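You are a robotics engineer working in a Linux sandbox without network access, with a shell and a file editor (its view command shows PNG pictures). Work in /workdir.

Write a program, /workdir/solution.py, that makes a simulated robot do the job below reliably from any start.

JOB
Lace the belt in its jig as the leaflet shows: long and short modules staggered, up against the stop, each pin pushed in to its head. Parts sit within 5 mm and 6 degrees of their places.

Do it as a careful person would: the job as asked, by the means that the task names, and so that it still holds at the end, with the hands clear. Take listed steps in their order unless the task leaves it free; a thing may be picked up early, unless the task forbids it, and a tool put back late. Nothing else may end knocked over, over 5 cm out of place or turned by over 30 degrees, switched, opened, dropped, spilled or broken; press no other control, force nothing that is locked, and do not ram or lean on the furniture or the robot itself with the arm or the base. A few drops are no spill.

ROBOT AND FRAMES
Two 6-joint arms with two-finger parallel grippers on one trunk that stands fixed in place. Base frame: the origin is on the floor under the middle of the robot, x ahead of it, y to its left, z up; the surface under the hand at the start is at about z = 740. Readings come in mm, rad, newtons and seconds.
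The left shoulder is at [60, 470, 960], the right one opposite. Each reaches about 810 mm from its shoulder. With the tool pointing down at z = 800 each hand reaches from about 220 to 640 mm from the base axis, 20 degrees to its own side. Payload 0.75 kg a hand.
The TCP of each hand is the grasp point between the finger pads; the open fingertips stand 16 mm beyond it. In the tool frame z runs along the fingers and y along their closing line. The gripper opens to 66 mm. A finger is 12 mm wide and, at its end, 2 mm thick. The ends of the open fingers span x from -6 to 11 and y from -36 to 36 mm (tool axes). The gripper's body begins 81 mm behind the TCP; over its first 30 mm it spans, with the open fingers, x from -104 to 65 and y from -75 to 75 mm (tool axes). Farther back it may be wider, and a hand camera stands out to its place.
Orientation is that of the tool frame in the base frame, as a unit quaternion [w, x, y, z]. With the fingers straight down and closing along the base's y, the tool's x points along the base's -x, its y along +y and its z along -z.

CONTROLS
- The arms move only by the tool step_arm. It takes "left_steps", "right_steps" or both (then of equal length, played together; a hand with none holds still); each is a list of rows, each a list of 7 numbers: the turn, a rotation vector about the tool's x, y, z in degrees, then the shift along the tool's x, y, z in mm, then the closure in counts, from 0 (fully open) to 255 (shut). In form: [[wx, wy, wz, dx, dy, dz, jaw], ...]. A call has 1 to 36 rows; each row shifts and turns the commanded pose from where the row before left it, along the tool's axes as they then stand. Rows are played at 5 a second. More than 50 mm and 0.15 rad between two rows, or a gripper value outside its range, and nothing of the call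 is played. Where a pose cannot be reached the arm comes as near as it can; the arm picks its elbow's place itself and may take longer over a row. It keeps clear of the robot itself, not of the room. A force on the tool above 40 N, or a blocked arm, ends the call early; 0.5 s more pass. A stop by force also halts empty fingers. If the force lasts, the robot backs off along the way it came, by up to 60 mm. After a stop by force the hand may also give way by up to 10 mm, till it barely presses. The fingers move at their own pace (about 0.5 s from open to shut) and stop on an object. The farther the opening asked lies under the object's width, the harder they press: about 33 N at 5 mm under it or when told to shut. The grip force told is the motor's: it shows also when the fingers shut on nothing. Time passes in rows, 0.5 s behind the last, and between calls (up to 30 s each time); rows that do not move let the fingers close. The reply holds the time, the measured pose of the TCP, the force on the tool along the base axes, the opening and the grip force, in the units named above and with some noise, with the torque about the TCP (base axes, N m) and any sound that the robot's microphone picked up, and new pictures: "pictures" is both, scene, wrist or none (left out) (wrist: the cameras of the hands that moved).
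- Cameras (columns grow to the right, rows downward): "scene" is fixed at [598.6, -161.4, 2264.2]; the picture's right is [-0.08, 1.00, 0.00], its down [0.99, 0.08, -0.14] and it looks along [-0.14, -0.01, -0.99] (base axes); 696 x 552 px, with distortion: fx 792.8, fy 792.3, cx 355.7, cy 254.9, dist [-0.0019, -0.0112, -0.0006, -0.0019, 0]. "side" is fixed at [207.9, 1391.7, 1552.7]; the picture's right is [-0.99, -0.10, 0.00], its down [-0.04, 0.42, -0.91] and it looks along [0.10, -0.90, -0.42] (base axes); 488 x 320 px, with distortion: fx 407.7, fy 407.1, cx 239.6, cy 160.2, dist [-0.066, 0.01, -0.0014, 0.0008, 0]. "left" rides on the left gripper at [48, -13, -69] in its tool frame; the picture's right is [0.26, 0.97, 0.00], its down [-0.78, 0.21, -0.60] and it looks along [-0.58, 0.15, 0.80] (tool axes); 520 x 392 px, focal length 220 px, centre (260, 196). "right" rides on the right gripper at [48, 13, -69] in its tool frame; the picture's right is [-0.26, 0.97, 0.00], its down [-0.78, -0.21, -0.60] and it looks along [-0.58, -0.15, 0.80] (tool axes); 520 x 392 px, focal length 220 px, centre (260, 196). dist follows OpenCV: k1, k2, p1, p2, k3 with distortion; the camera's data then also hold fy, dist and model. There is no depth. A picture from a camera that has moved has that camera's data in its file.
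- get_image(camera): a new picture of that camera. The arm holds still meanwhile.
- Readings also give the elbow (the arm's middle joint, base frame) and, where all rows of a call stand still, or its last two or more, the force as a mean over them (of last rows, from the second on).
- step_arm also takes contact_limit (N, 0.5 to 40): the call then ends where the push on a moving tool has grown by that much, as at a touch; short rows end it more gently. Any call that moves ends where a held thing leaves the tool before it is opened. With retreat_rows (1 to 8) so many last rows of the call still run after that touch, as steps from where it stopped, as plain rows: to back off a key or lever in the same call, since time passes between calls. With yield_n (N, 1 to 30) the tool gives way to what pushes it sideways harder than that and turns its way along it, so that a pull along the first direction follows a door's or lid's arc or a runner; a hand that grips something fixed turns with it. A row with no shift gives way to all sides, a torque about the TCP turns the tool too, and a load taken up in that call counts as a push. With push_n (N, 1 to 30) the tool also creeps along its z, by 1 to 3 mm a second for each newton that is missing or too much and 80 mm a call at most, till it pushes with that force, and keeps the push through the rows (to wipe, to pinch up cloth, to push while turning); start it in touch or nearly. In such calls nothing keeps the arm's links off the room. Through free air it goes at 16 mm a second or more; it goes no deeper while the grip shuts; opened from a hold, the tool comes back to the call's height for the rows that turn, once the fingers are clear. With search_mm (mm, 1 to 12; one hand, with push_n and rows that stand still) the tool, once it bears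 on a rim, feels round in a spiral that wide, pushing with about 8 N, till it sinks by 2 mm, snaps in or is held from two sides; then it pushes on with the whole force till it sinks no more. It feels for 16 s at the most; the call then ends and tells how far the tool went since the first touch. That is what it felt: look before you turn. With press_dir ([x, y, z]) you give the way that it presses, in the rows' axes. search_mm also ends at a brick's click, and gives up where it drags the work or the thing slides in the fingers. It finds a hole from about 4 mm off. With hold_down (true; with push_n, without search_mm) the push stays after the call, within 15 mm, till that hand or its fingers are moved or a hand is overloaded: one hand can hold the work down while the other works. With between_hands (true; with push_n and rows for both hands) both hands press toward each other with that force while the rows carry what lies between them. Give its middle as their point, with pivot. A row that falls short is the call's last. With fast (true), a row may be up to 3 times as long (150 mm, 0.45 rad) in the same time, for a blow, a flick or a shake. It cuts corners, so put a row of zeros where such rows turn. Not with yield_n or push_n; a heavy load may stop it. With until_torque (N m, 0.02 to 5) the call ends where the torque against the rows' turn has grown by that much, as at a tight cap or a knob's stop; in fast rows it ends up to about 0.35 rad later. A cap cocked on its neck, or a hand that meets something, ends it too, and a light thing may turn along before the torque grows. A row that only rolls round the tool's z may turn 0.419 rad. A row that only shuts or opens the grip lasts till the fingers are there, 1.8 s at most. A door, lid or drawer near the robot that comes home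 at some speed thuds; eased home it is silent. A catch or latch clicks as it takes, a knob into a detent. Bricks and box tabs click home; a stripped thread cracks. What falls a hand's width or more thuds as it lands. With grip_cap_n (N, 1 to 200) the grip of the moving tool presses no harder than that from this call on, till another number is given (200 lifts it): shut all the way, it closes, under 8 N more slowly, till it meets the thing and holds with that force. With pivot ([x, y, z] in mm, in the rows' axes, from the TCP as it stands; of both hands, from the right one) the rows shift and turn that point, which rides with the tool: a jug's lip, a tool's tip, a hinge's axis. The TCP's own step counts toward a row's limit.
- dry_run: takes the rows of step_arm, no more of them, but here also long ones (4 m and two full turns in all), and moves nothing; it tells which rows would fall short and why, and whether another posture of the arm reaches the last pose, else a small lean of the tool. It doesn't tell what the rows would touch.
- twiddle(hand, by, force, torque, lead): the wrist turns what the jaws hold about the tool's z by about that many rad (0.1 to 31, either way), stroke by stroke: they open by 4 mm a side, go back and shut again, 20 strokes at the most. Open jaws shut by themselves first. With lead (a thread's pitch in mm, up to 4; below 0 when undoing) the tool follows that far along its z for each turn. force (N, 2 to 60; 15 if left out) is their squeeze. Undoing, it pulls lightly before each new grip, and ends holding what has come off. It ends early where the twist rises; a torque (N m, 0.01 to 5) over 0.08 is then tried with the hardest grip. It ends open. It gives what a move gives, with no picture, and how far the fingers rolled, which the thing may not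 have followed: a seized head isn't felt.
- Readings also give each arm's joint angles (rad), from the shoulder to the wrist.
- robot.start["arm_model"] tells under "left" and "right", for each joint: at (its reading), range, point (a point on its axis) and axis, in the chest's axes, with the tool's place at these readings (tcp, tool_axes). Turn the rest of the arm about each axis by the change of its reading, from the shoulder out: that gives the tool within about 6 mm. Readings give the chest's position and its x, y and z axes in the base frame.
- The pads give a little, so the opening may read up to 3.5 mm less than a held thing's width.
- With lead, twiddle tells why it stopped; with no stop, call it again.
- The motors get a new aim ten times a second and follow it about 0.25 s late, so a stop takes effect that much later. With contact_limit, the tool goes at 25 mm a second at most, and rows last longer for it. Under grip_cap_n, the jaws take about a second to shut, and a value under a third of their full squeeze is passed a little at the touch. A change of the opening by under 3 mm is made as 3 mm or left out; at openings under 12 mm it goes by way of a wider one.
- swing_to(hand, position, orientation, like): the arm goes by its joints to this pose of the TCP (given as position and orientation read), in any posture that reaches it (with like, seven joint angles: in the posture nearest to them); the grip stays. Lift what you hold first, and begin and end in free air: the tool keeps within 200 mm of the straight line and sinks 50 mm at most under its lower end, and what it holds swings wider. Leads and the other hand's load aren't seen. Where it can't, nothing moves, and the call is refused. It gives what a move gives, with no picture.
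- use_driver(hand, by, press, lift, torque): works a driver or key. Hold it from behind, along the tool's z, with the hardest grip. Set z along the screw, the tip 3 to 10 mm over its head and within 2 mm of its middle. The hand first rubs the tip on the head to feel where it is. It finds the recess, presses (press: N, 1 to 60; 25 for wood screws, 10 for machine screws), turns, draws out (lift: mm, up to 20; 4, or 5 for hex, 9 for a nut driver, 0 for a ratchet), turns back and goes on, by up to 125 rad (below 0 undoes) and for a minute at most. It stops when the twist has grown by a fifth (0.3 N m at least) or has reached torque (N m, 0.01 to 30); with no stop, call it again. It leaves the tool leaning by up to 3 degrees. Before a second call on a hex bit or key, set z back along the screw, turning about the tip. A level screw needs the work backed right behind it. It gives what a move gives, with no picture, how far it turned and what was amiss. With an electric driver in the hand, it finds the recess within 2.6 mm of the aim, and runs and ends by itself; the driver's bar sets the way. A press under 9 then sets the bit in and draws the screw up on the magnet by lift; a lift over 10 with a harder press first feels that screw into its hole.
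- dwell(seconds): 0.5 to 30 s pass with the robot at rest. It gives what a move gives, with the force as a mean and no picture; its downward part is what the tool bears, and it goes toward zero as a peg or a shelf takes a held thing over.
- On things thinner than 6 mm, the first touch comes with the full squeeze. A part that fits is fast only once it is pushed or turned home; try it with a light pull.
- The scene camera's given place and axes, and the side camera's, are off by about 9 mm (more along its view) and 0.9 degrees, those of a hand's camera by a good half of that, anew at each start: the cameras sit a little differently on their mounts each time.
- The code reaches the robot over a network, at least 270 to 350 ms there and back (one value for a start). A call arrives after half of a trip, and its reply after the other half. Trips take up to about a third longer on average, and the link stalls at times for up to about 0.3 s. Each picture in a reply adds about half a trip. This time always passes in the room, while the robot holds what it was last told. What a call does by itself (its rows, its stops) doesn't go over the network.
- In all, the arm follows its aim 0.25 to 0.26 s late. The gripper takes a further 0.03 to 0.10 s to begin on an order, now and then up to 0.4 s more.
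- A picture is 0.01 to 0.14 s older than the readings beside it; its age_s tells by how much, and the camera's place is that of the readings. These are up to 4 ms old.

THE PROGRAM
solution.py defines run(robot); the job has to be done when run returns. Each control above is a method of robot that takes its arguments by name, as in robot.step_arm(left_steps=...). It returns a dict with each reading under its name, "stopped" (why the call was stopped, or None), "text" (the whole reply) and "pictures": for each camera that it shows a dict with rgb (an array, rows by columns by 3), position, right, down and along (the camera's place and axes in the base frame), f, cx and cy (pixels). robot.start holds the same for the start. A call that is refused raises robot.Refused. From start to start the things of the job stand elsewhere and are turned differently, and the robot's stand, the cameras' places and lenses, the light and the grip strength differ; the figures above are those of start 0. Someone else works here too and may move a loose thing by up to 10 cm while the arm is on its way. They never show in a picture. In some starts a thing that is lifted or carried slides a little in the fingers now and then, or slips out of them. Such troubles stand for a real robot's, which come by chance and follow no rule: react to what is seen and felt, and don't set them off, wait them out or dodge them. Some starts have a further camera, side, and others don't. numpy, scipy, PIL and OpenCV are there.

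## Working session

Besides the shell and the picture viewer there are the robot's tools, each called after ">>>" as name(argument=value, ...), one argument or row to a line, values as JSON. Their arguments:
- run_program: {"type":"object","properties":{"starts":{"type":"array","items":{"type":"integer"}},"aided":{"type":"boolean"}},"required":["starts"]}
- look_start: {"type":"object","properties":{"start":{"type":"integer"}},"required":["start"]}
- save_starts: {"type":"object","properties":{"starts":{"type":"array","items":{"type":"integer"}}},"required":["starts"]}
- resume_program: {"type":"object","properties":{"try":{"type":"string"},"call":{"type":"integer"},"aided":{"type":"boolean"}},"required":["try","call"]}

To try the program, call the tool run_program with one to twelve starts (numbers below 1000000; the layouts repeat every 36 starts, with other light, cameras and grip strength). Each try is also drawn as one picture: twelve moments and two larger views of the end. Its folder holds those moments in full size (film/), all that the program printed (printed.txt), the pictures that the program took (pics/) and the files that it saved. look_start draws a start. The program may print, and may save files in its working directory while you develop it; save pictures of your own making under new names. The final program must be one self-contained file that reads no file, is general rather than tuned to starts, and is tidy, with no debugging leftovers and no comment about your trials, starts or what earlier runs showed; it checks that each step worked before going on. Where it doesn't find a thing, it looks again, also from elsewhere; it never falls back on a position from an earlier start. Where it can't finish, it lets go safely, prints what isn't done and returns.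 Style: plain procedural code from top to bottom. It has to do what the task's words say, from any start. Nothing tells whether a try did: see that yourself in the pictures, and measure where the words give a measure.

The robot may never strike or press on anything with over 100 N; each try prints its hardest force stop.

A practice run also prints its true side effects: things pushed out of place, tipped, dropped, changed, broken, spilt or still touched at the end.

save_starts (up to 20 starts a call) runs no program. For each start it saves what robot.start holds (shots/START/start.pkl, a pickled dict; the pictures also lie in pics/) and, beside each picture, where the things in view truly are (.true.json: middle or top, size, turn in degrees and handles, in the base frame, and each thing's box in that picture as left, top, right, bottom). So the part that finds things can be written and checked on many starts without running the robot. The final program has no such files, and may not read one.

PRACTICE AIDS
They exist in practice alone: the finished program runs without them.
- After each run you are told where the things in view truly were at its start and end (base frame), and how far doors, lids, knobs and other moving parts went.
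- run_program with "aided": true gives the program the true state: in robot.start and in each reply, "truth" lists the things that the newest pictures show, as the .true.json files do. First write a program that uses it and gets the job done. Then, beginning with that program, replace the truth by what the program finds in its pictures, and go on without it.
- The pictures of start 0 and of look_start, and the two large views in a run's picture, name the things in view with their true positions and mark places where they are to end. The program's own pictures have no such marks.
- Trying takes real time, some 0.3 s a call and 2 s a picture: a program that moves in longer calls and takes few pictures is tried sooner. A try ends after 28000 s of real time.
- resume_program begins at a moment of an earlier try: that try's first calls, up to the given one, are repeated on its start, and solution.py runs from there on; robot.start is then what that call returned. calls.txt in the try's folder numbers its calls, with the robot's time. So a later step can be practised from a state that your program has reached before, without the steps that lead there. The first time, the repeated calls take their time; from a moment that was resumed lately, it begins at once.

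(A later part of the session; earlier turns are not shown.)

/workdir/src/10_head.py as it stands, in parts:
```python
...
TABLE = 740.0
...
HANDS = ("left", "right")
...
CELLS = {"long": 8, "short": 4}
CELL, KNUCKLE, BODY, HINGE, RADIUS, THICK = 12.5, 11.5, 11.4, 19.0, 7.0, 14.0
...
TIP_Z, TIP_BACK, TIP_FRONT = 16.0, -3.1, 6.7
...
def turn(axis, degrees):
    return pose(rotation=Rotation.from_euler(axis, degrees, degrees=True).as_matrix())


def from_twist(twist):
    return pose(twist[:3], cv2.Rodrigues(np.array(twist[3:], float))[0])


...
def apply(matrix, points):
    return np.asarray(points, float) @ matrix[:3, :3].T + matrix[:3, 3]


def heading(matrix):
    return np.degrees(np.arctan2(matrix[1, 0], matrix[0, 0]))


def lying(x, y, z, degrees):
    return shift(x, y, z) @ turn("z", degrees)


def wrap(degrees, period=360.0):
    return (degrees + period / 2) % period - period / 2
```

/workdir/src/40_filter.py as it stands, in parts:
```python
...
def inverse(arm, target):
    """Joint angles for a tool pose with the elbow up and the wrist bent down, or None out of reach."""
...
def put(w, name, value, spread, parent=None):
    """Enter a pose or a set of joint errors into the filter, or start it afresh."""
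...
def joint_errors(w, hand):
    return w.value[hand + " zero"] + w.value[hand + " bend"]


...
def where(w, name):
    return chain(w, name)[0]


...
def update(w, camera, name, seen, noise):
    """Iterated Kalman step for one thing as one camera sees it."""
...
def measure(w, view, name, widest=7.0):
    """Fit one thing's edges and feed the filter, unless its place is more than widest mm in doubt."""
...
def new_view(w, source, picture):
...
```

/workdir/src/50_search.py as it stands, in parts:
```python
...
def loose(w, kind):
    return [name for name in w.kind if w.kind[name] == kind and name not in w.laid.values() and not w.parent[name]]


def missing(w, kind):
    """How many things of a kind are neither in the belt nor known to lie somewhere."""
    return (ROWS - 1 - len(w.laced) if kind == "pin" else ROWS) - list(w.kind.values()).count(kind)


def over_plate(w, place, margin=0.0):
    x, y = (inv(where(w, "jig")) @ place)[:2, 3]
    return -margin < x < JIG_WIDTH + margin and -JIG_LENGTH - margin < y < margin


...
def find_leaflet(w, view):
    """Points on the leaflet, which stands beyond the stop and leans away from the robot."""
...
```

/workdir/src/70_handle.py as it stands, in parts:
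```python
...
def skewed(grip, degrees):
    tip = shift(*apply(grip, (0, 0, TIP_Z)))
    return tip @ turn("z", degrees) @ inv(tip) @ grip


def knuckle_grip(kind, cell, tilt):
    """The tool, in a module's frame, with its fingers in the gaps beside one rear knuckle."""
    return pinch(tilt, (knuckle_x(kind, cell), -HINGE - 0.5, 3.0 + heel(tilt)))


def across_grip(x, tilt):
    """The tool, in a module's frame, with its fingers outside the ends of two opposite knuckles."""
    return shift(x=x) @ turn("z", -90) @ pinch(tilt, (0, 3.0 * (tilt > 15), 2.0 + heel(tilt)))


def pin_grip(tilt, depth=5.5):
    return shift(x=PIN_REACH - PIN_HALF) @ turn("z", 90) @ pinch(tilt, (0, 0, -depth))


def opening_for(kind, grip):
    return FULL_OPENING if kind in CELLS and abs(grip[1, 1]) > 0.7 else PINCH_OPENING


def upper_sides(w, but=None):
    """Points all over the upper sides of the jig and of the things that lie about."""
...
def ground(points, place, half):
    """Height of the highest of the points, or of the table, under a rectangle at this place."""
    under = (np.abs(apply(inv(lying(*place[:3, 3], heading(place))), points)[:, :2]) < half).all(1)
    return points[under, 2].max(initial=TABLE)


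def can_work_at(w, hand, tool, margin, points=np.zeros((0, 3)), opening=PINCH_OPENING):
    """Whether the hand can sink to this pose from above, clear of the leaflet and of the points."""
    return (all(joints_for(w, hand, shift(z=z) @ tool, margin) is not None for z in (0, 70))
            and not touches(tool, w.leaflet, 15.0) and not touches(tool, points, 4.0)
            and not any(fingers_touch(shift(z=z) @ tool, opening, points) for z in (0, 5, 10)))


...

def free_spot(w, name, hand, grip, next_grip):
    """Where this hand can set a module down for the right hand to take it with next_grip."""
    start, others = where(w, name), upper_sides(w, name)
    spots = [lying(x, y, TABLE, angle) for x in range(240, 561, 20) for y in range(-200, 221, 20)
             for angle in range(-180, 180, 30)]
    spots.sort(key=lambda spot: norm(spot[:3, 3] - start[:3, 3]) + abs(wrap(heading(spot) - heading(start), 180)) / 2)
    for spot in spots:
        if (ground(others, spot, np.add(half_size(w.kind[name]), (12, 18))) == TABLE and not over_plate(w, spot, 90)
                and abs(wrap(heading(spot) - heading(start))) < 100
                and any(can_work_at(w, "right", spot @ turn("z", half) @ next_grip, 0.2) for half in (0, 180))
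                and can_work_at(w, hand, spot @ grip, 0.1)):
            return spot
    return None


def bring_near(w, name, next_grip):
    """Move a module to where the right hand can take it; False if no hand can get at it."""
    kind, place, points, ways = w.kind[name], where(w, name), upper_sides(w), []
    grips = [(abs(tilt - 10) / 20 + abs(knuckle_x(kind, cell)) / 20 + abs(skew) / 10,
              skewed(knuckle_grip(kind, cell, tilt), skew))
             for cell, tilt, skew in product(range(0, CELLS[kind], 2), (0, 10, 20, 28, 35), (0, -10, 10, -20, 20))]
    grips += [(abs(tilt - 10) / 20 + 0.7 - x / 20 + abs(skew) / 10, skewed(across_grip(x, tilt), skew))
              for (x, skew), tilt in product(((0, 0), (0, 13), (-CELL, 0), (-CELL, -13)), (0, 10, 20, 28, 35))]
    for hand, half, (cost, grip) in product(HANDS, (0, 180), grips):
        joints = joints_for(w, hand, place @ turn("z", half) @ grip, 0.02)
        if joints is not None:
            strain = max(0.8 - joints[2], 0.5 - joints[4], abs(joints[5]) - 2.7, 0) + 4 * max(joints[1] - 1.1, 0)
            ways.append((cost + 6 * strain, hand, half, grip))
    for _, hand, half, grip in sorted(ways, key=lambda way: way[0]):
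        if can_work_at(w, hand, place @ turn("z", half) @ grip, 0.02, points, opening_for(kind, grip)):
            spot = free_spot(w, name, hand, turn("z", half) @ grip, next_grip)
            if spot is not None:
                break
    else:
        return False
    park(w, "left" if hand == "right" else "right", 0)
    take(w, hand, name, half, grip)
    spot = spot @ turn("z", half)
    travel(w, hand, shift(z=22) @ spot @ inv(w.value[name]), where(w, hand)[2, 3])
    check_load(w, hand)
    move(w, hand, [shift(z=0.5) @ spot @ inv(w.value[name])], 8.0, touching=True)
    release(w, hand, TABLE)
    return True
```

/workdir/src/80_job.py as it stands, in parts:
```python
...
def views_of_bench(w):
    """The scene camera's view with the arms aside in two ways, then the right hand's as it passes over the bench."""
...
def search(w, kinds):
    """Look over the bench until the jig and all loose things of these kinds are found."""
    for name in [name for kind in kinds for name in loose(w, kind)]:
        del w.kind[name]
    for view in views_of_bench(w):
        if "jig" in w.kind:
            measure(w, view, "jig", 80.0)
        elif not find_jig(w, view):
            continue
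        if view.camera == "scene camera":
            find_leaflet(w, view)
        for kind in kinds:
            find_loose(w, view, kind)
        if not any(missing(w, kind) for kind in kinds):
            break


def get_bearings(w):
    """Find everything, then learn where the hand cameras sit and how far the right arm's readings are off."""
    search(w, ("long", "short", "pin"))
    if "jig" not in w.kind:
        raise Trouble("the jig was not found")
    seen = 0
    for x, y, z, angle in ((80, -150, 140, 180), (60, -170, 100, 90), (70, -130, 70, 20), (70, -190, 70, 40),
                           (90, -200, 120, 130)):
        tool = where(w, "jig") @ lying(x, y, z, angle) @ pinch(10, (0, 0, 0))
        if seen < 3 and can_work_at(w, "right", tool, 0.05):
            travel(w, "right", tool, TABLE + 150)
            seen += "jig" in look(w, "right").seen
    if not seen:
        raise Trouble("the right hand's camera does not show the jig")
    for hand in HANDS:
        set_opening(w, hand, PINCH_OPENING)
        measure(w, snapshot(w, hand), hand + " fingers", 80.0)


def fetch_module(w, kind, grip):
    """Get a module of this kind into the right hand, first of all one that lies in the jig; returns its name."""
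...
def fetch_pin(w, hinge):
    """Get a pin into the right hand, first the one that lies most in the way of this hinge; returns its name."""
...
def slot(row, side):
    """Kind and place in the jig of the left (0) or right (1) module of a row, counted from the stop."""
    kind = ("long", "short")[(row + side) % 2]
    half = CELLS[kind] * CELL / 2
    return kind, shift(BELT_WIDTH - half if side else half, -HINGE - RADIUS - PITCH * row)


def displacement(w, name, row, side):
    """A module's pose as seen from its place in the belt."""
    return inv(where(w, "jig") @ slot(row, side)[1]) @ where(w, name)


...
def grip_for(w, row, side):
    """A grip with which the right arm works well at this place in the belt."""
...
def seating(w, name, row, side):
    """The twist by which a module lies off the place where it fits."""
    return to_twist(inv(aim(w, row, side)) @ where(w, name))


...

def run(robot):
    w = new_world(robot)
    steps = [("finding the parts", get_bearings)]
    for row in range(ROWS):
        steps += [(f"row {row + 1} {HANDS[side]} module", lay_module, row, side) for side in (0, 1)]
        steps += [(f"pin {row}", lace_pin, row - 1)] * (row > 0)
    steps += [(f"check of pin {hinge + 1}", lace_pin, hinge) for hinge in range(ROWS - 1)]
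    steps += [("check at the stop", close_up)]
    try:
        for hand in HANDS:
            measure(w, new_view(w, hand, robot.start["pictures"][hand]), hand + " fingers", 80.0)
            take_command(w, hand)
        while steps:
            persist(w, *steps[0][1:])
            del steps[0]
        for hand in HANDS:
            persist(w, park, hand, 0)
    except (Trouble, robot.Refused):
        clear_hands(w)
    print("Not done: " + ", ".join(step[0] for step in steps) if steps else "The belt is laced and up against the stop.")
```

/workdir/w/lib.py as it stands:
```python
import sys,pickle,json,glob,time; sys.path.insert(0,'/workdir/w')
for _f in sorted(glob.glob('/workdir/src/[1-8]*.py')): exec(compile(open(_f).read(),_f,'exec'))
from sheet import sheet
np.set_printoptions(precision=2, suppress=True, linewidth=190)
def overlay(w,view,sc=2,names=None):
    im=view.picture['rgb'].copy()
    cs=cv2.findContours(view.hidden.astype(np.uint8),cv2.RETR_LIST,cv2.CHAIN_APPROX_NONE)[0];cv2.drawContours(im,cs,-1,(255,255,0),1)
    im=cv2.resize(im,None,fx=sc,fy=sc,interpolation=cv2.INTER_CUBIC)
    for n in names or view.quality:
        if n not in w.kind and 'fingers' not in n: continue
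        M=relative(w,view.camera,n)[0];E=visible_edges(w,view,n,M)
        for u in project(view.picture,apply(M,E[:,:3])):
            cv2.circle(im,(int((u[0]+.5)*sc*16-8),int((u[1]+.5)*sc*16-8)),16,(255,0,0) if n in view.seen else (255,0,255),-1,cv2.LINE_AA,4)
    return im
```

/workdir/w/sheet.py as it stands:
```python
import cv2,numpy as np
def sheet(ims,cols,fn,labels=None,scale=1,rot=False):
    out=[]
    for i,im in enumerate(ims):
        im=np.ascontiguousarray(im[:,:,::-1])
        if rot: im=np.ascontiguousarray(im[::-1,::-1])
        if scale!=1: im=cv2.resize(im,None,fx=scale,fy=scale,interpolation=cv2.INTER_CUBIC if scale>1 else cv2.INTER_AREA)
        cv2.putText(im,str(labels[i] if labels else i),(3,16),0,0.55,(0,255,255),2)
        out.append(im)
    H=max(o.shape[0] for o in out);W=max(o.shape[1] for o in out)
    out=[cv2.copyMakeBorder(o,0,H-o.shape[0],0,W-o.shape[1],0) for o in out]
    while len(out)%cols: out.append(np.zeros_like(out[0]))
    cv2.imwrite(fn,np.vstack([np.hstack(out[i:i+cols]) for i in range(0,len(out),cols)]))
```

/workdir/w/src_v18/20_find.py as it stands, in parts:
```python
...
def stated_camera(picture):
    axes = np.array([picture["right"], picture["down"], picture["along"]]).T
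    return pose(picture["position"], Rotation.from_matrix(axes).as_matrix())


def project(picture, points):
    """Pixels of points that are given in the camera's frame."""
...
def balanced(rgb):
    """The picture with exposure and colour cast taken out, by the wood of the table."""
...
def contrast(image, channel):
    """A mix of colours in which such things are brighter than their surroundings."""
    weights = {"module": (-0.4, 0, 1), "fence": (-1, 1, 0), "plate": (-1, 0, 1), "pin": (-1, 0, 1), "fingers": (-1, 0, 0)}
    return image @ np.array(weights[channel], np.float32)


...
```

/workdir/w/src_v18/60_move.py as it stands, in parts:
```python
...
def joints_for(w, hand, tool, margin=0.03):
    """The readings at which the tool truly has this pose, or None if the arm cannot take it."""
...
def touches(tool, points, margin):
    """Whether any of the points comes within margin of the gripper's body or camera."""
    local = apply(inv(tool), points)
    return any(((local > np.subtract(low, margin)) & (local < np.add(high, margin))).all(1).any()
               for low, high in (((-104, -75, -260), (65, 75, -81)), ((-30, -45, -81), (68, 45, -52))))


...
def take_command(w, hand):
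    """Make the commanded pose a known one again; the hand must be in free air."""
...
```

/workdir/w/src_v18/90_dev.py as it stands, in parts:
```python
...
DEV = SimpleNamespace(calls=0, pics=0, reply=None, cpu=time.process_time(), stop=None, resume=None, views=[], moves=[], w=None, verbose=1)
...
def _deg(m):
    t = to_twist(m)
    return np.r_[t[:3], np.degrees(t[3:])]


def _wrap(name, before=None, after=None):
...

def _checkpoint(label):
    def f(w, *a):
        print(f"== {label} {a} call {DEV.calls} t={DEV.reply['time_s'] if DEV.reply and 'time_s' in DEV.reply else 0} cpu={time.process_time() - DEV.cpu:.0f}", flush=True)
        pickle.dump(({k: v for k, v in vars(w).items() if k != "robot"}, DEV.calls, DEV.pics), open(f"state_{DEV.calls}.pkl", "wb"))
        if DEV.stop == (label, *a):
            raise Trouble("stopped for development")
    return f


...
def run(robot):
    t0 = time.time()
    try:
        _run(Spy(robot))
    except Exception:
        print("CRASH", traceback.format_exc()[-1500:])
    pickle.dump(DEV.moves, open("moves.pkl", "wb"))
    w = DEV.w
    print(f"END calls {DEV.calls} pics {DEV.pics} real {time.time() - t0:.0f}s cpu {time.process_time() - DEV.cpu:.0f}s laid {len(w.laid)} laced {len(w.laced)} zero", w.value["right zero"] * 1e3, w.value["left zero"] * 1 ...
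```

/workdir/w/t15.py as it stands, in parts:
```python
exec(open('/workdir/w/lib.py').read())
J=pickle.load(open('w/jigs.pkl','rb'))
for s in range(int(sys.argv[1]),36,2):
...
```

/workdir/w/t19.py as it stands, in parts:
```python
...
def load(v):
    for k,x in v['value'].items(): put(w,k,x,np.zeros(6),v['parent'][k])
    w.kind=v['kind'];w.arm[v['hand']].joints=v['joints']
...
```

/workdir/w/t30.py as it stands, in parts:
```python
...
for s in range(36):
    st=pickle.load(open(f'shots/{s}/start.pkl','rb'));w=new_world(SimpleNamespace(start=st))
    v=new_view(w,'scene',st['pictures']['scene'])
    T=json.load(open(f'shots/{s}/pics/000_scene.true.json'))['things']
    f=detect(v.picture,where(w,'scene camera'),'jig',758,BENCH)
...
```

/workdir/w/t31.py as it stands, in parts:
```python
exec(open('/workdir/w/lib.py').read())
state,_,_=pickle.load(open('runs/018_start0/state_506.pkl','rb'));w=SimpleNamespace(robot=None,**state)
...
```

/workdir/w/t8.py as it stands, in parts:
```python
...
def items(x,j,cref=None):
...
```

```bash
cd /workdir && python - <<'E'
def sub(fn,a,b,n=1):
    s=open(fn).read();assert s.count(a)>=1,(fn,a);open(fn,'w').write(s.replace(a,b) if n==0 else s.replace(a,b,n))
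def between(fn,a,b,new):
    s=open(fn).read();i=s.index(a);j=s.index(b,i);open(fn,'w').write(s[:i]+new+s[j:])
f='src/70_handle.py'
between(f,'def free_spot','def bring_near','''def free_spots(w, name, next_grip):
    """Clear places on the table where the right hand can take a module with next_grip, nearest first."""
    start, others, spots = where(w, name), upper_sides(w, name), []
    room = np.add(half_size(w.kind[name]), (12, 18))
    for x, y, angle in product(range(240, 561, 20), range(-200, 221, 20), range(-180, 0, 30)):
        halves = lying(x, y, TABLE, angle), lying(x, y, TABLE, angle + 180)
        if (not over_plate(w, halves[0], 90) and ground(others, halves[0], room) == TABLE
                and any(can_work_at(w, "right", spot @ next_grip, 0.2) for spot in halves)):
            spots += halves
    return sorted(spots, key=lambda spot: norm(spot[:3, 3] - start[:3, 3]) + abs(wrap(heading(spot) - heading(start))) / 2)


''')
between(f,'    for _, hand, half, grip in sorted(ways','    park(w, "left" if','''    spots = free_spots(w, name, next_grip)
    for _, hand, half, grip in sorted(ways, key=lambda way: way[0]):
        if can_work_at(w, hand, place @ turn("z", half) @ grip, 0.02, points, opening_for(kind, grip)):
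            spot = next((spot for spot in spots if can_work_at(w, hand, spot @ turn("z", half) @ grip, 0.1)), None)
            if spot is not None:
                break
    else:
        return False
''')
f='src/80_job.py'
sub(f,'''    for view in views_of_bench(w):
        if "jig" in w.kind:''','''    for view in views_of_bench(w):
        if view.camera == "scene camera":
            scene = view
        if "jig" in w.kind:''')
sub(f,'''        if view.camera == "scene camera":
            find_leaflet(w, view)
''','''        find_leaflet(w, scene)
''')
sub(f,'''def get_bearings(w):''','''def wake(w):
    """Learn from the fingers where the hand cameras sit, and take over the arms where they stand."""
    for hand in HANDS:
        measure(w, new_view(w, hand, w.robot.start["pictures"][hand]), hand + " fingers", 80.0)
        take_command(w, hand)


def get_bearings(w):''')
sub(f,'''        for hand in HANDS:
            measure(w, new_view(w, hand, robot.start["pictures"][hand]), hand + " fingers", 80.0)
            take_command(w, hand)
        while steps:''','''        wake(w)
        while steps:''')
f='src/90_dev.py'
between(f,'def _checkpoint','def run(robot)','''class Halt(Exception):
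    pass


def _checkpoint(label):
    def f(w, *a):
        print(f"== {label} {a} call {DEV.calls} t={DEV.reply['time_s'] if DEV.reply and 'time_s' in DEV.reply else 0} cpu={time.process_time() - DEV.cpu:.0f}", flush=True)
        pickle.dump(({k: v for k, v in vars(w).items() if k != "robot"}, DEV.calls, DEV.pics), open(f"state_{DEV.calls}.pkl", "wb"))
        if DEV.stop == (label, *a):
            raise Halt
    return f


def _belt(r, w, *a):
    print("   belt", " ".join(f"{k[0]}{'LR'[k[1]]}{_deg(displacement(w, n, *k))[[0, 1, 5]]}" for k, n in w.laid.items()))


def _note(text):
    print(text)
    DEV.notes.append(f"c{DEV.calls} {text.strip()}")


def _grip_text(grip):
    return f"tip {apply(grip, (0, 0, TIP_Z))} tilt {np.degrees(np.arccos(-grip[2, 2])):.0f} close {heading(grip @ turn('z', 90)):.0f}"


DEV.notes, DEV.outs = [], {}
_wrap("look", after=_after_look)
_wrap("drive", _before_drive, _after_drive)
_wrap("lay_module", _checkpoint("lay"), _belt)
_wrap("lace_pin", _checkpoint("pin"), _belt)
_wrap("close_up", _checkpoint("close"), _belt)
_wrap("search", after=lambda r, w, kinds: (_note if any(missing(w, k) for k in kinds) else print)(f"  search {kinds} missing {[missing(w, k) for k in kinds]} " + str({n: where(w, n)[:2, 3].round().tolist() for k in kinds for n in loose(w, k)})))
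_wrap("take", lambda w, hand, name, half, grip: print(f"  take {hand} {name} {where(w, name)[:3, 3]} {heading(where(w, name)):.0f} half {half} {_grip_text(grip)}"))
_wrap("clear_hands", lambda w: DEV.notes.append(f"c{DEV.calls} MISHAP {sys.exc_info()[1]}"))
_wrap("spot", after=lambda r, w, v, n: print("  spot", n, r, n in w.kind and _deg(where(w, n))))
_wrap("tamp", lambda w, *a: _note(f"  tamp {a} {_deg(from_twist(seating(w, w.laid[a], *a)))}"))
_wrap("standing_out", after=lambda r, w, h: (print(f"  out {h} {r:.1f}"), DEV.outs.setdefault(h, []).append(round(float(r), 1))))
_wrap("push_along", after=lambda r, w, t, way, lag: r or _note(f"  LAG {(t[-1] - where(w, 'right'))[:3, 3] @ way:.1f} to go"))
_wrap("settle", lambda *a: setattr(DEV, "c0", DEV.calls), lambda r, *a: DEV.verbose > 1 and print(f"    settle {DEV.calls - DEV.c0} calls worst {r:.2f}"))
_run, _new_world, _wake, _bearings, _lay, _lace = run, new_world, wake, get_bearings, lay_module, lace_pin


def new_world(robot):
    if DEV.resume:
        state, DEV.calls, DEV.pics = pickle.load(open(DEV.resume, "rb"))
        DEV.w = SimpleNamespace(robot=robot, **state)
    else:
        DEV.w = _new_world(robot)
    return DEV.w


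def wake(w):
    if not DEV.resume:
        _wake(w)


def get_bearings(w):
    if not DEV.resume:
        _bearings(w)


def lay_module(w, row, side):
    if (row, side) not in w.laid:
        _lay(w, row, side)


def lace_pin(w, hinge):
    if hinge not in w.laced or len(w.laced) == 4:
        _lace(w, hinge)


''')
sub(f,'''    except Exception:
        print("CRASH"''','''    except Halt:
        pass
    except Exception:
        print("CRASH"''')
s=open(f).read();i=s.index('    print(f"END calls')
open(f,'w').write(s[:i]+'''    print("NOTES", *DEV.notes, sep="\\n  ")
    print("OUTS", DEV.outs)
    print(f"END calls {DEV.calls} pics {DEV.pics} real {time.time() - t0:.0f}s cpu {time.process_time() - DEV.cpu:.0f}s laid {len(w.laid)} laced {len(w.laced)} zero", w.value["right zero"] * 1e3, w.value["left zero"] * 1e3)
''')
E
./build.sh '' && cat > w/t32.py <<'E'
exec(open('/workdir/w/lib.py').read())
J=pickle.load(open('w/jigs.pkl','rb'))
class Done(Exception): pass
def take(w,hand,name,half,grip):
    j=joints_for(w,hand,where(w,name)@turn('z',half)@grip)
    raise Done(f"{hand[0]} t{np.degrees(np.arccos(-grip[2,2])):.0f} c{wrap(heading(grip@turn('z',90)),180):.0f} j2 {j[1]:.2f} j3 {j[2]:.2f}")
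park=lambda *a:None
for s in range(int(sys.argv[1]),36,2):
    t0=time.time()
    st=pickle.load(open(f'shots/{s}/start.pkl','rb'));w=new_world(SimpleNamespace(start=st))
    e=float(sys.argv[2])
    for h in HANDS: w.value[h+' zero']=np.array([0,-abs(e)*.6,0,0,0,e])
    put(w,'jig',lying(*J[s][0],758,-90),np.zeros(6));w.kind['jig']='jig'
    v=new_view(w,'scene',st['pictures']['scene']);find_leaflet(w,v)
    for i,t in enumerate(json.load(open(f'shots/{s}/pics/000_scene.true.json'))['things']):
        k={'long':'long','short':'short','hinge':'pin'}.get(t['name'].split()[0])
        if k: put(w,f'{k} {i}',lying(*t['centre'][:2],758.8 if k=='pin' else 740,t['yaw']),np.zeros(6));w.kind[f'{k} {i}']=k
    G=[]
    for r in range(5):
        for sd in(0,1):
            try: g=grip_for(w,r,sd);G.append(f"{np.degrees(np.arccos(-g[2,2])):.0f}"+('' if g[0,3]>0 else '*'))
            except Trouble: G.append('FAIL')
    out=[];P=upper_sides(w);pins=''
    for n,k in list(w.kind.items()):
        if k in CELLS:
            g=knuckle_grip(k,CELLS[k]//2,10)
            if not any(can_work_at(w,'right',where(w,n)@turn('z',h)@g,.06,P) for h in(0,180)):
                far=min(norm(where(w,n)[:2,3]-w.arm[h].shoulder[:2]) for h in HANDS)
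                if far<640: out.append('r');continue
                try: bring_near(w,n,g);out.append(f'[NONE {where(w,n)[:2,3]}]')
                except Done as d: out.append(f'[{d}]')
        elif k=='pin': pins+='y' if can_work_at(w,'right',where(w,n)@pin_grip(30),.05,upper_sides(w,n)) else 'N'
    print(s,J[s][0].round(),' '.join(G),pins,''.join(out),f'{time.time()-t0:.0f}s',flush=True)
E
(python w/t32.py 0 0.07 > w/o0.txt 2>&1 & python w/t32.py 1 0.07 > w/o1.txt 2>&1; wait); sort -n w/o0.txt w/o1.txt
```

```text
1683 solution.py
                       ~~~~^^^
                       ~~~~^^^
    put(w,'jig',lying(*J[s][0],758,-90),np.zeros(6));w.kind['jig']='jig'
    put(w,'jig',lying(*J[s][0],758,-90),np.zeros(6));w.kind['jig']='jig'
  File "/workdir/w/t32.py", line 13, in <module>
  File "/workdir/w/t32.py", line 13, in <module>
0 [ 530. -199.] 10 10 10 10 10 10 10 10 10 10 yyyy rrrr[l t35 c-20 j2 1.17 j3 0.83] 1s
Traceback (most recent call last):
Traceback (most recent call last):
TypeError: 'NoneType' object is not subscriptable
TypeError: 'NoneType' object is not subscriptable
```

```bash
cd /workdir && python - <<'E'
import pickle,numpy as np
J=pickle.load(open('w/jigs.pkl','rb'));J2=pickle.load(open('w/jigs2.pkl','rb'))
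print({s:(None if J[s] is None else J[s][0].round().tolist()) for s in J if s not in J2})
E
python - <<'E'
import cv2,sys;sys.path.insert(0,'/workdir/w')
from sheet import sheet
S=[2,4,8,10,12,18,20,21,24,34,35]
sheet([cv2.imread(f'/workdir/shots/{s}/pics/000_scene.png')[60:500,:,::-1] for s in S],4,'/workdir/w/a.png',labels=S,scale=.6)
E
```

```text
{2: None, 4: None, 8: None, 10: None, 12: None, 18: None, 20: None, 21: None, 24: None, 34: None, 35: None}
```

View /workdir/w/a.png

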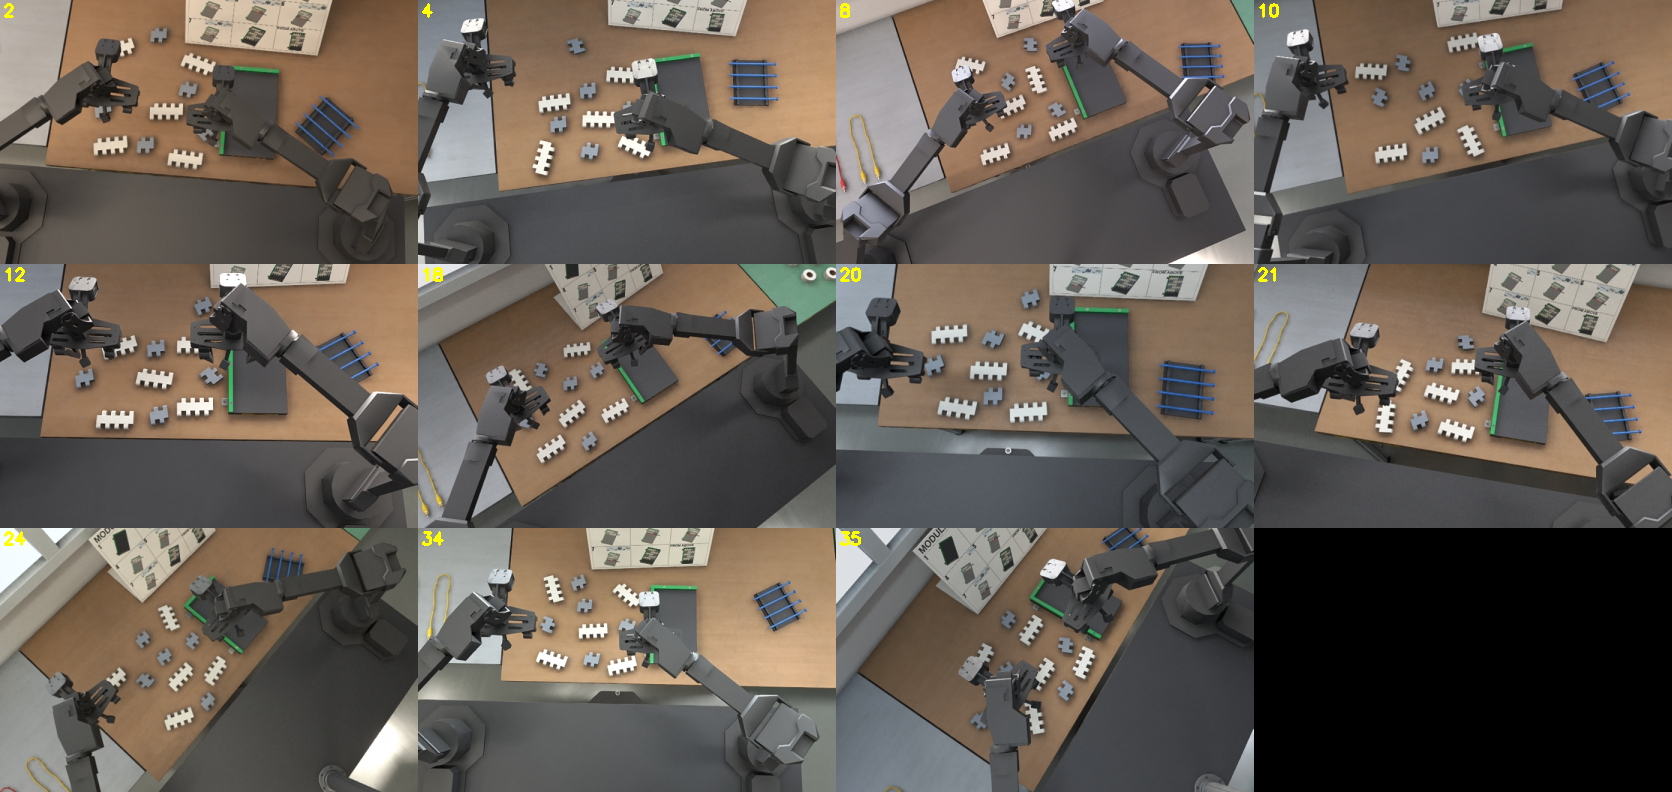

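```bash
cd /workdir && sed -i "s#w/jigs.pkl#w/jigs2.pkl#; s#    t0=time.time()#    t0=time.time();J.setdefault(s,(np.array([530.,-200]),0))#" w/t32.py && (python w/t32.py 0 0.07 > w/o0.txt 2>&1 & python w/t32.py 1 0.07 > w/o1.txt 2>&1; wait); sort -n w/o0.txt w/o1.txt;  (python w/t32.py 29 -0.07 & python w/t32.py 30 -0.07; wait) | grep -E '^(29|30)'
```

```text
                                                                                                                    ~^^^
         ~~~~~~~~~~^^^^^^^
    raise Done(f"{hand[0]} t{np.degrees(np.arccos(-grip[2,2])):.0f} c{wrap(heading(grip@turn('z',90)),180):.0f} j2 {j[1]:.2f} j3 {j[2]:.2f}")
    take(w, hand, name, half, grip)
    try: bring_near(w,n,g);out.append(f'[NONE {where(w,n)[:2,3]}]')
    ~~~~^^^^^^^^^^^^^^^^^^^^^^^^^^^
  File "/workdir/src/70_handle.py", line 173, in bring_near
  File "/workdir/w/t32.py", line 30, in <module>
  File "/workdir/w/t32.py", line 6, in take
0 [ 528. -201.] 10 10 10 10 10 10 10 10 10 10 yyyy rrrr[l t35 c-20 j2 1.17 j3 0.83] 1s
Traceback (most recent call last):
TypeError: 'NoneType' object is not subscriptable
1 [ 531. -103.] 10 10 10 10 10 10 10 10 10 10 yyyy rrrrrr[NONE [624. 132.]] 1s
2 [ 530. -200.] 10 10 10 10 10 10 10 10 10 10 Nyyy rrrrrr[l t35 c0 j2 1.09 j3 1.00][l t35 c0 j2 1.08 j3 1.02] 3s
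3 [ 527. -102.] 10 10 10 10 10 10 10 10 10 10 yyyy rrrrrr[NONE [526. -12.]][NONE [621.  63.]] 2s
4 [ 530. -200.] 10 10 10 10 10 10 10 10 10 10 yyyy rrrrrr[l t28 c0 j2 1.06 j3 1.00][l t28 c10 j2 1.10 j3 0.93] 3s
5 [ 527. -100.] 10 10 10 10 10 10 10 10 10 10 yyyy rrrr[NONE [592.  42.]]rr 1s
6 [ 579. -248.] 10 10 10 10 10 10 10 10 10 10 yyyy rrrr 0s
7 [ 531. -101.] 10 10 10 10 10 10 10 10 10 10 yyyy rrrrrr[NONE [544. -13.]]r 1s
8 [ 530. -200.] 10 10 10 10 10 10 10 10 10 10 yyyy rr[l t35 c10 j2 1.12 j3 0.92]r 1s
9 [526. -97.] 10 10 10 10 10 10 10 10 10 10 yyyy rrrrrrr[NONE [641. 168.]] 1s
10 [ 530. -200.] 10 10 10 10 10 10 10 10 10 10 yyyy rrrrrr[r t35 c0 j2 1.13 j3 0.90]r 2s
11 [ 586. -148.] 10 10 10 10 10 10 10 10 10 10 yyyy rrrrr[r t28 c-10 j2 1.11 j3 0.91]r 1s
12 [ 530. -200.] 10 10 10 10 10 10 10 10 10 10 yyyy rrrr[NONE [ 597. -111.]] 1s
13 [ 528. -152.] 10 10 10 10 10 10 10 10 10 10 yyyy rrrr[r t28 c0 j2 1.13 j3 0.86][l t20 c0 j2 1.08 j3 0.93] 2s
14 [ 578. -198.] 10 10 10 10 10 10 10 10 10 10 yyyy rr[l t35 c0 j2 1.17 j3 0.84]r[r t28 c0 j2 1.09 j3 0.94] 3s
15 [ 532. -102.] 10 10 10 10 10 10 10 10 10 10 yyyy rrrrrr[l t35 c0 j2 1.11 j3 0.95]r 1s
16 [ 531. -199.] 10 10 10 10 10 10 10 10 10 10 yyyy rrrr[NONE [621.  69.]] 1s
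17 [ 526. -201.] 10 10 10 10 10 10 10 10 10 10 yyyy rrr[r t28 c-90 j2 1.07 j3 0.98] 1s
18 [ 530. -200.] 10 10 10 10 10 10 10 10 10 10 yyyy rrrrrr[l t35 c0 j2 1.12 j3 0.93]r 1s
20 [ 530. -200.] 10 10 10 10 10 10 10 10 10 10 yyyy rr[r t28 c0 j2 1.00 j3 1.14]r 1s
22 [ 584. -146.] 10 10 10 10 10 10 10 10 10 10 yyNN rrrrrr[l t28 c10 j2 1.04 j3 1.04] 1s
24 [ 530. -200.] 10 10 10 10 10 10 10 10 10 10 yyyy rrrrrr[l t28 c0 j2 1.08 j3 0.97] 1s
26 [ 524. -198.] 10 10 10 10 10 10 10 10 10 10 yyyy rrrr[NONE [573.   0.]] 1s
28 [520. -98.] 10 10 10 10 10 10 10 10 10 10 yyyy rrrrrrr[NONE [601. 112.]] 1s
30 [ 527. -300.] 10 14* 10 10 10 10* 10 10 10 6* yyyy r[l t20 c0 j2 1.06 j3 0.97]r 1s
32 [ 528. -199.] 10 10 10 10 10 10 10 10 10 10 yyyy rrrrr 0s
34 [ 530. -200.] 10 10 10 10 10 10 10 10 10 10 yyyN rrrrr[r t28 c-90 j2 1.04 j3 1.05][l t28 c0 j2 1.08 j3 0.96] 2s
30 [ 527. -300.] 10 10 10 10 10 10 10 10 10 6 yyyy r[l t20 c0 j2 1.06 j3 0.97]r 1s
29 [ 533. -304.] 10 10 10 10 10 10 10 10 10 6 yyyy rr[NONE [ 684. -158.]] 1sTraceback (most recent call last):
  File "/workdir/w/t32.py", line 30, in <module>
    try: bring_near(w,n,g);out.append(f'[NONE {where(w,n)[:2,3]}]')
         ~~~~~~~~~~^^^^^^^
  File "/workdir/src/70_handle.py", line 173, in bring_near
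    take(w, hand, name, half, grip)
    ~~~~^^^^^^^^^^^^^^^^^^^^^^^^^^^
  File "/workdir/w/t32.py", line 6, in take
    raise Done(f"{hand[0]} t{np.degrees(np.arccos(-grip[2,2])):.0f} c{wrap(heading(grip@turn('z',90)),180):.0f} j2 {j[1]:.2f} j3 {j[2]:.2f}")
                                                                                                                    ~^^^
TypeError: 'NoneType' object is not subscriptable
```

```bash
cd /workdir && cat > w/t32.py <<'E'
exec(open('/workdir/w/lib.py').read())
J=pickle.load(open('w/jigs2.pkl','rb'))
J.update({s:(np.array(p,float),0) for s,p in {2:(530,-200),4:(530,-150),8:(585,-200),10:(530,-150),12:(585,-250),18:(530,-150),20:(530,-200),21:(585,-200),24:(530,-150),34:(530,-150),35:(530,-250)}.items()})
LOG=[]
def take(w,hand,name,half,grip):
    j=joints_for(w,hand,where(w,name)@turn('z',half)@grip,0)
    t=np.degrees(np.arccos(-grip[2,2]));c=wrap(heading(grip@turn('z',90)),180)
    if w.kind[name]=='pin': LOG.append(f'p{t:.0f}' if t<29 else 'p')
    else: LOG.append(hand[0] if t<25 and abs(c)<1 else f"[{hand[0]} t{t:.0f} c{c:.0f} {j[1]:.2f}]")
    w.tmp=name
def move(w,hand,tools,*a,**k): w.goal=tools[-1]@w.value[w.tmp]
def release(w,hand,level): put(w,w.tmp,lying(*w.goal[:2,3],740,heading(w.goal)),np.zeros(6));LOG.append('>')
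park=travel=check_load=lambda *a:None
def search(*a): raise Exception('search')
_fs=free_spots
def free_spots(*a):
    r=_fs(*a);LOG.append(f'({len(r)//2})' if len(r)<60 else '');return r
for s in eval(sys.argv[1]):
    t0=time.time();LOG.clear()
    st=pickle.load(open(f'shots/{s}/start.pkl','rb'));w=new_world(SimpleNamespace(start=st))
    e=float(sys.argv[2])
    for h in HANDS: w.value[h+' zero']=np.array([0,-abs(e)*.5,0,0,0,e])
    put(w,'jig',lying(*J[s][0],758,-90),np.zeros(6));w.kind['jig']='jig'
    v=new_view(w,'scene',st['pictures']['scene']);find_leaflet(w,v)
    for i,t in enumerate(json.load(open(f'shots/{s}/pics/000_scene.true.json'))['things']):
        k={'long':'long','short':'short','hinge':'pin'}.get(t['name'].split()[0])
        if k: put(w,f'{k} {i}',lying(*t['centre'][:2],758.8 if k=='pin' else 740,t['yaw']),np.zeros(6));w.kind[f'{k} {i}']=k
    try:
      for r in range(5):
        for sd in(0,1):
            k,p=slot(r,sd);n=fetch_module(w,k,grip_for(w,r,sd));put(w,n,where(w,'jig')@p,np.zeros(6));w.laid[r,sd]=n
        if r: del w.kind[fetch_pin(w,r-1)];w.laced.add(r-1)
        LOG.append(' ')
    except Exception as t: LOG.append(f' FAIL {t} {[(where(w,n)[:2,3].round().tolist(),round(heading(where(w,n)))) for n in loose(w,"pin" if "pin" in str(t) else k)]}')
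    print(s,J[s][0].round(),''.join(LOG),f'{time.time()-t0:.0f}s',flush=True)
E
(python w/t32.py 'range(0,36,2)' 0.07 > w/o0.txt 2>&1 & python w/t32.py 'range(1,36,2)' 0.07 > w/o1.txt 2>&1; wait); sort -n w/o0.txt w/o1.txt
```

```text
0 [ 528. -201.] rr rrp rl>rp [l t35 c-20 1.16]>rl>rp [l t10 c-90 0.96]>rl>rp  15s
1 [ 531. -103.] rr l>rrp l>rl>rp [l t35 c0 1.09]>rl>rp l>rl>rp  12s
2 [ 530. -200.] rr l>rl>rp [l t35 c0 1.08]>rl>rp l>rl>rp l>r[l t35 c0 1.07]>rp20  23s
3 [ 527. -102.] rr l>rr>rp l>r[l t10 c-90 0.89]>rp [l t35 c77 1.18]>rl>rp l>rl>rp  13s
4 [ 530. -150.] rr l>rl>rp [l t28 c0 1.06]>rl>rp l>rl>rp l>r[l t28 c10 1.09]>rp  17s
5 [ 527. -100.] rr rl>rp l>r[l t35 c0 1.11]>rp l>rl>rp l>rl>rp  11s
6 [ 579. -248.] rr rrp r[r t20 c-90 1.04]>rp [r t28 c0 1.09]>rrp l>rl>rp  11s
7 [ 531. -101.] rr l>rl>rp [l t35 c0 1.12]>rl>rp l>rl>rp l>rl>rp  13s
8 [ 585. -200.] r(13)(13) FAIL no short module was found within reach [([302.0, -80.0], -113), ([460.0, 53.0], -123), ([330.0, -214.0], -171), ([489.0, -89.0], -58), ([589.0, -213.0], -22)] 3s
9 [526. -97.] rr l>rr>rp l>rl>rp [l t28 c-90 1.10]>rl>rp l>rl>rp  12s
10 [ 530. -150.] rr l>rl>rp [r t28 c10 1.12]>rl>rp l>rl>rp [l t10 c-90 0.95]>rl>rp  18s
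11 [ 586. -148.] rr rl>rp [r t28 c-10 1.10]>rl>rp l>rl>rp [l t10 c-90 0.97]>rl>rp  13s
12 [ 585. -250.] rr rrp rl>rp [r t28 c-10 0.96]>rl>rp l>rl>rp  19s
13 [ 528. -152.] rr rl>rp [r t28 c0 1.13]>rrp l>rl>rp l>rl>rp  13s
14 [ 578. -198.] rr rrp r[r t28 c0 1.08]>rp l>rl>rp [l t35 c0 1.16]>rl>rp  13s
15 [ 532. -102.] rr l>rl>rp [l t35 c0 1.11]>rl>rp l>rl>rp l>rl>rp  13s
16 [ 531. -199.] rr rrp rl>rp [l t10 c-90 1.06]>rl>rp l>r[l t35 c0 1.10]>rp  13s
17 [ 526. -201.] rr rrp rrp [r t28 c-90 1.07]>rl>rp l>rl>rp  11s
18 [ 530. -150.] rr l>rl>rp [l t35 c0 1.11]>r[l t10 c-90 0.99]>rp l>rl>rp l>rl>rp  16s
19 [530. -96.] rr r[l t28 c0 1.11]>rp l>r[l t35 c-20 1.12]>rp l>rl>rp l>r[l t35 c-77 1.19]>rp  10s
20 [ 530. -200.] rr rrp r[r t20 c-90 1.05]>rp [r t28 c0 0.99]>rrp l>rl>rp  9s
21 [ 585. -200.] rr rrp r[l t28 c0 1.10]>rp [r t35 c-90 1.08]>rl>rp l>rl>rp  13s
22 [ 584. -146.] rr r[r t20 c-90 1.07]>rp l>rl>rp [l t28 c10 1.04]>rl>rp20 l>rl>rp10  12s
23 [ 524. -249.] rr rrp rrp [r t28 c0 1.11]>rrp l>rl>rp  9s
24 [ 530. -150.] rr rl>rp r>rl>rp [l t28 c0 1.07]>rl>rp l>rl>rp  15s
25 [ 527. -149.] rr rrp r[l t35 c10 1.11]>rp l>rl>rp l>rl>rp  9s
26 [ 524. -198.] rr rrp r>rrp [r t35 c10 1.13]>rl>rp l>rl>rp  14s
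27 [ 531. -150.] rr rrp l>r[l t20 c10 0.85]>rp l>rl>rp l>r[l t20 c-10 1.10]>rp  13s
28 [520. -98.] rr l>r[l t28 c0 0.91]>rp l>rl>rp l>rl>rp l>rl>rp  12s
29 [ 533. -304.] rr rrp rrp l>rrp l>r FAIL no short module was found within reach [([684.0, -158.0], 34)] 11s
30 [ 527. -300.] rr rrp rrp [r t20 c10 0.92]>rrp l>rl>rp  12s
31 [ 535. -102.] rr l>rl>rp [l t28 c0 1.11]>rl>rp l>rl>rp l>r[l t35 c-77 1.08]>rp  12s
32 [ 528. -199.] rr rrp rl>rp l>rl>rp l>r FAIL no short module was found within reach [([577.0, -98.0], 40)] 19s
33 [ 531. -100.] rr l>r[l t28 c0 1.08]>rp l>rl>rp [l t35 c-90 1.19]>rl>rp l>rl>rp  13s
34 [ 530. -150.] rr rl>rp [r t28 c-90 1.03]>rl>rp l>rl>rp l>r[l t28 c-90 1.10]>rp20  17s
35 [ 530. -250.] rr rrp rrp l>rrp [l t28 c-10 1.10]>rl>rp  11s
```

```bash
cd /workdir && cat >> w/t32.py <<'E'
    if len(sys.argv)>3:
      name=loose(w,'short')[0];P=where(w,name);pts=upper_sides(w)
      print('leaflet',w.leaflet[::16][[0,-1]])
      for hand,half,(lab,g) in product(HANDS,(0,180),[(f'k{c} {t} {k}',skewed(knuckle_grip('short',c,t),k)) for c in (0,2) for t in (20,28,35) for k in (-20,0,20)]+[(f'a{x} {t} {k}',skewed(across_grip(x,t),k)) for x,k in ((0,0),(0,13),(-CELL,0),(-CELL,-13)) for t in (20,24,28,35,40)]):
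        tool=P@turn('z',half)@g;j=inverse(w.arm[hand],tool)
        if j is not None: print(hand,half,lab,j-joint_errors(w,hand),'leaf',touches(tool,w.leaflet,15),touches(tool,w.leaflet,3),'body',touches(tool,pts,4),'fing',fingers_touch(tool,opening_for('short',g),pts))
E
python w/t32.py '[29,32]' 0.0 v;  python - <<'E'
import cv2,sys;sys.path.insert(0,'/workdir/w')
from sheet import sheet
S=[29,32]
sheet([cv2.imread(f'/workdir/shots/{s}/pics/000_scene.png')[:,:,::-1] for s in S],2,'/workdir/w/a.png',labels=S,scale=1)
E
```

```text
29 [ 533. -304.] rr rrp rrp l>rrp [l t10 c-90 1.09]>r FAIL no short module was found within reach [([684.0, -158.0], 34)] 13s
leaflet [[ 692.22 -643.    740.  ]
 [ 658.31 -202.    740.  ]]
right 0 a0 28 0 [0.44 1.27 0.49 0.09 0.9  2.95] leaf True True body False fing False
right 0 a0 35 0 [0.44 1.14 0.8  0.16 0.6  2.88] leaf True True body False fing False
right 0 a0 40 0 [0.43 1.1  0.94 0.25 0.42 2.78] leaf True True body False fing False
right 0 a0 35 13 [0.39 1.19 0.71 0.37 0.71 2.49] leaf True True body False fing False
right 0 a0 40 13 [0.38 1.14 0.85 0.54 0.57 2.33] leaf True True body False fing False
right 0 a-12.5 24 0 [0.44 1.27 0.47 0.07 0.98 2.96] leaf True True body False fing False
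right 0 a-12.5 28 0 [0.44 1.17 0.7  0.1  0.79 2.93] leaf True True body False fing False
right 0 a-12.5 35 0 [0.43 1.08 0.93 0.18 0.53 2.85] leaf True True body False fing False
right 0 a-12.5 40 0 [0.43 1.05 1.05 0.29 0.37 2.74] leaf True True body False fing False
right 0 a-12.5 24 -13 [ 0.48  1.27  0.48 -0.05  0.98 -3.01] leaf True True body False fing False
right 0 a-12.5 28 -13 [ 0.48  1.17  0.7  -0.07  0.78 -2.99] leaf True True body False fing False
right 0 a-12.5 35 -13 [ 0.48  1.08  0.93 -0.13  0.52 -2.93] leaf True True body False fing False
right 0 a-12.5 40 -13 [ 0.49  1.04  1.05 -0.22  0.36 -2.85] leaf True True body False fing False
32 [ 528. -199.] rr rrp rl>rp l>rl>rp l>r FAIL no short module was found within reach [([577.0, -98.0], 40)] 19s
leaflet [[ 602.5  -580.    740.  ]
 [ 578.09 -142.    740.  ]]
right 0 a0 20 0 [0.61 1.03 0.94 0.04 0.82 3.04] leaf True True body False fing False
right 0 a0 24 0 [0.61 0.99 1.05 0.06 0.68 3.02] leaf True True body False fing False
right 0 a0 28 0 [0.61 0.95 1.15 0.08 0.55 3.  ] leaf True True body False fing False
right 0 a0 35 0 [0.61 0.91 1.3  0.16 0.33 2.91] leaf True True body True fing False
right 0 a0 40 0 [0.6  0.89 1.38 0.34 0.18 2.74] leaf True True body True fing False
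right 0 a0 20 13 [0.59 1.05 0.9  0.15 0.86 2.72] leaf True True body False fing False
right 0 a0 24 13 [0.58 1.   1.02 0.21 0.73 2.67] leaf True True body False fing False
right 0 a0 28 13 [0.57 0.97 1.12 0.29 0.61 2.59] leaf True True body False fing False
right 0 a0 35 13 [0.55 0.93 1.25 0.52 0.43 2.35] leaf True True body True fing False
right 0 a0 40 13 [0.54 0.91 1.34 0.82 0.33 2.05] leaf True True body True fing False
right 0 a-12.5 20 0 [0.61 0.98 1.04 0.04 0.77 3.03] leaf True True body False fing False
right 0 a-12.5 24 0 [0.61 0.94 1.15 0.06 0.64 3.01] leaf True True body False fing False
right 0 a-12.5 28 0 [0.61 0.91 1.24 0.09 0.51 2.99] leaf True True body False fing False
right 0 a-12.5 35 0 [0.6  0.87 1.37 0.19 0.29 2.88] leaf True True body True fing False
right 0 a-12.5 40 0 [0.6  0.86 1.45 0.43 0.15 2.64] leaf True False body True fing False
right 0 a-12.5 20 -13 [ 0.64  0.98  1.04 -0.08  0.78 -2.92] leaf True True body False fing False
right 0 a-12.5 24 -13 [ 0.65  0.94  1.14 -0.12  0.65 -2.89] leaf True True body False fing False
right 0 a-12.5 28 -13 [ 0.65  0.91  1.23 -0.17  0.52 -2.83] leaf True False body False fing False
right 0 a-12.5 35 -13 [ 0.66  0.88  1.36 -0.35  0.32 -2.65] leaf True False body True fing False
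right 0 a-12.5 40 -13 [ 0.67  0.86  1.44 -0.71  0.19 -2.3 ] leaf True False body True fing False
right 180 k2 28 20 [ 0.81  1.27  0.5  -0.5   1.29 -1.68] leaf False False body False fing True
right 180 k2 35 20 [ 0.85  1.25  0.58 -0.64  1.25 -1.58] leaf False False body False fing True
```

View /workdir/w/a.png

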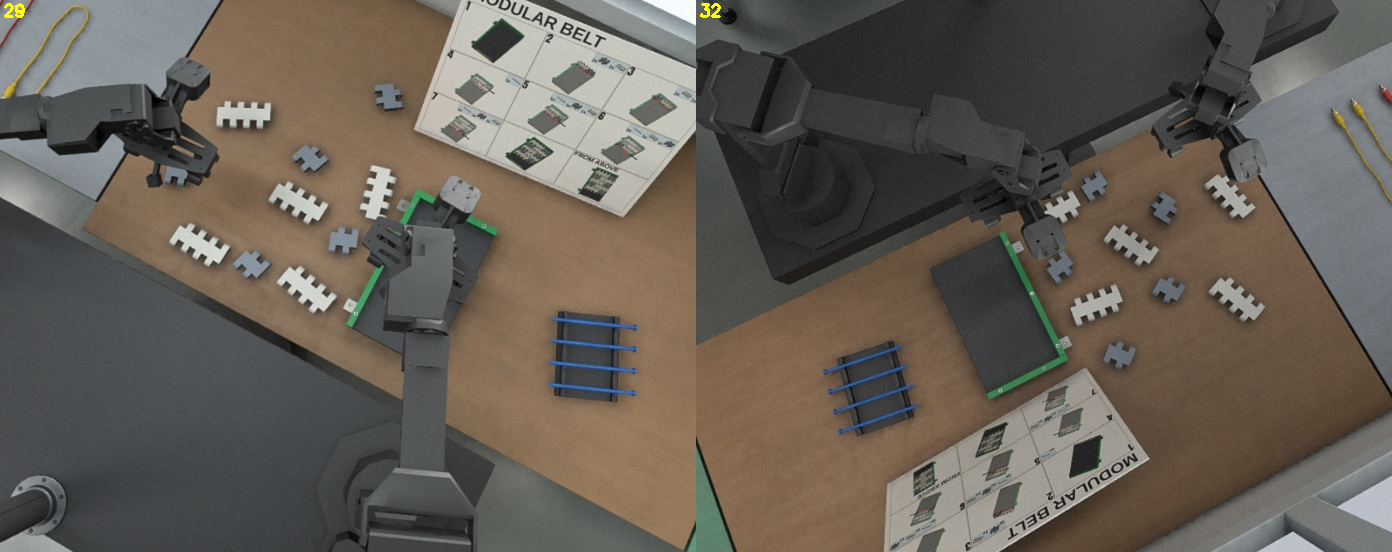

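```bash
cd /workdir && cat > w/t33.py <<'E'
exec(open('/workdir/w/lib.py').read())
from scipy.optimize import least_squares
for s in range(36):
    st=pickle.load(open(f'shots/{s}/start.pkl','rb'));p=st['pictures']['scene'];C=stated_camera(p)
    im=balanced(p['rgb']);m=((contrast(im,'module')>62)&(im[...,0]>im[...,2]+8)).astype(np.uint8)
    m=cv2.morphologyEx(m,cv2.MORPH_CLOSE,np.ones((3,3),np.uint8))
    c0=project(p,apply(inv(C),[(720,-350,800)]))[0]
    cs=[c for c in cv2.findContours(m,cv2.RETR_EXTERNAL,cv2.CHAIN_APPROX_NONE)[0] if cv2.contourArea(c)>8000 and cv2.pointPolygonTest(c,tuple(c0),True)>-60]
    if not cs: continue
    c=max(cs,key=cv2.contourArea);h=cv2.convexHull(c);q=cv2.approxPolyDP(h,4,True)[:,0].astype(float)
    if len(q)!=4 or q.min()<3 or q[:,0].max()>m.shape[1]-4 or q[:,1].max()>m.shape[0]-4: continue
    def model(a):
        F=lying(a[0],a[1],740,a[2]);return project(p,apply(inv(C)@F,[(0,-a[3]/2,0),(0,a[3]/2,0),(a[4],a[3]/2,a[5]),(a[4],-a[3]/2,a[5])]))
    best=min((least_squares(lambda a:(model(a)-np.roll(q[::d],k,0)).ravel(),[600,-350,0,420,150,200]) for k in range(4) for d in(1,-1)),key=lambda r:r.cost+1e3*(abs(r.x[2])>40 or r.x[4]<0 or r.x[3]<300))
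    print(s,best.x.round(0),round(best.cost,1),round(np.degrees(np.arctan2(best.x[4],best.x[5]))),round(np.hypot(*best.x[4:])))
E
python w/t33.py; python - <<'E'
import cv2,sys,glob;sys.path.insert(0,'/workdir/w')
from sheet import sheet
ims=[cv2.imread('/workdir/shots/29/pics/000_scene.png')[30:230,60:260,::-1],cv2.imread('/workdir/shots/32/pics/000_scene.png')[20:220,420:620,::-1]]
for s in (0,5,9,13):
    f=f'/workdir/shots/{s}/pics/000_side.png'
    if glob.glob(f): print(s);ims.append(cv2.imread(f)[40:240,60:330,::-1])
sheet(ims[:4],2,'/workdir/w/a.png',scale=3)
E
```

```text
0 [ 642. -339.  -12.  423.  150.  258.] 1.2 30 299
25 [ 589. -256.  -12.  412.  148.  254.] 0.8 30 295
0
5
9
13
```

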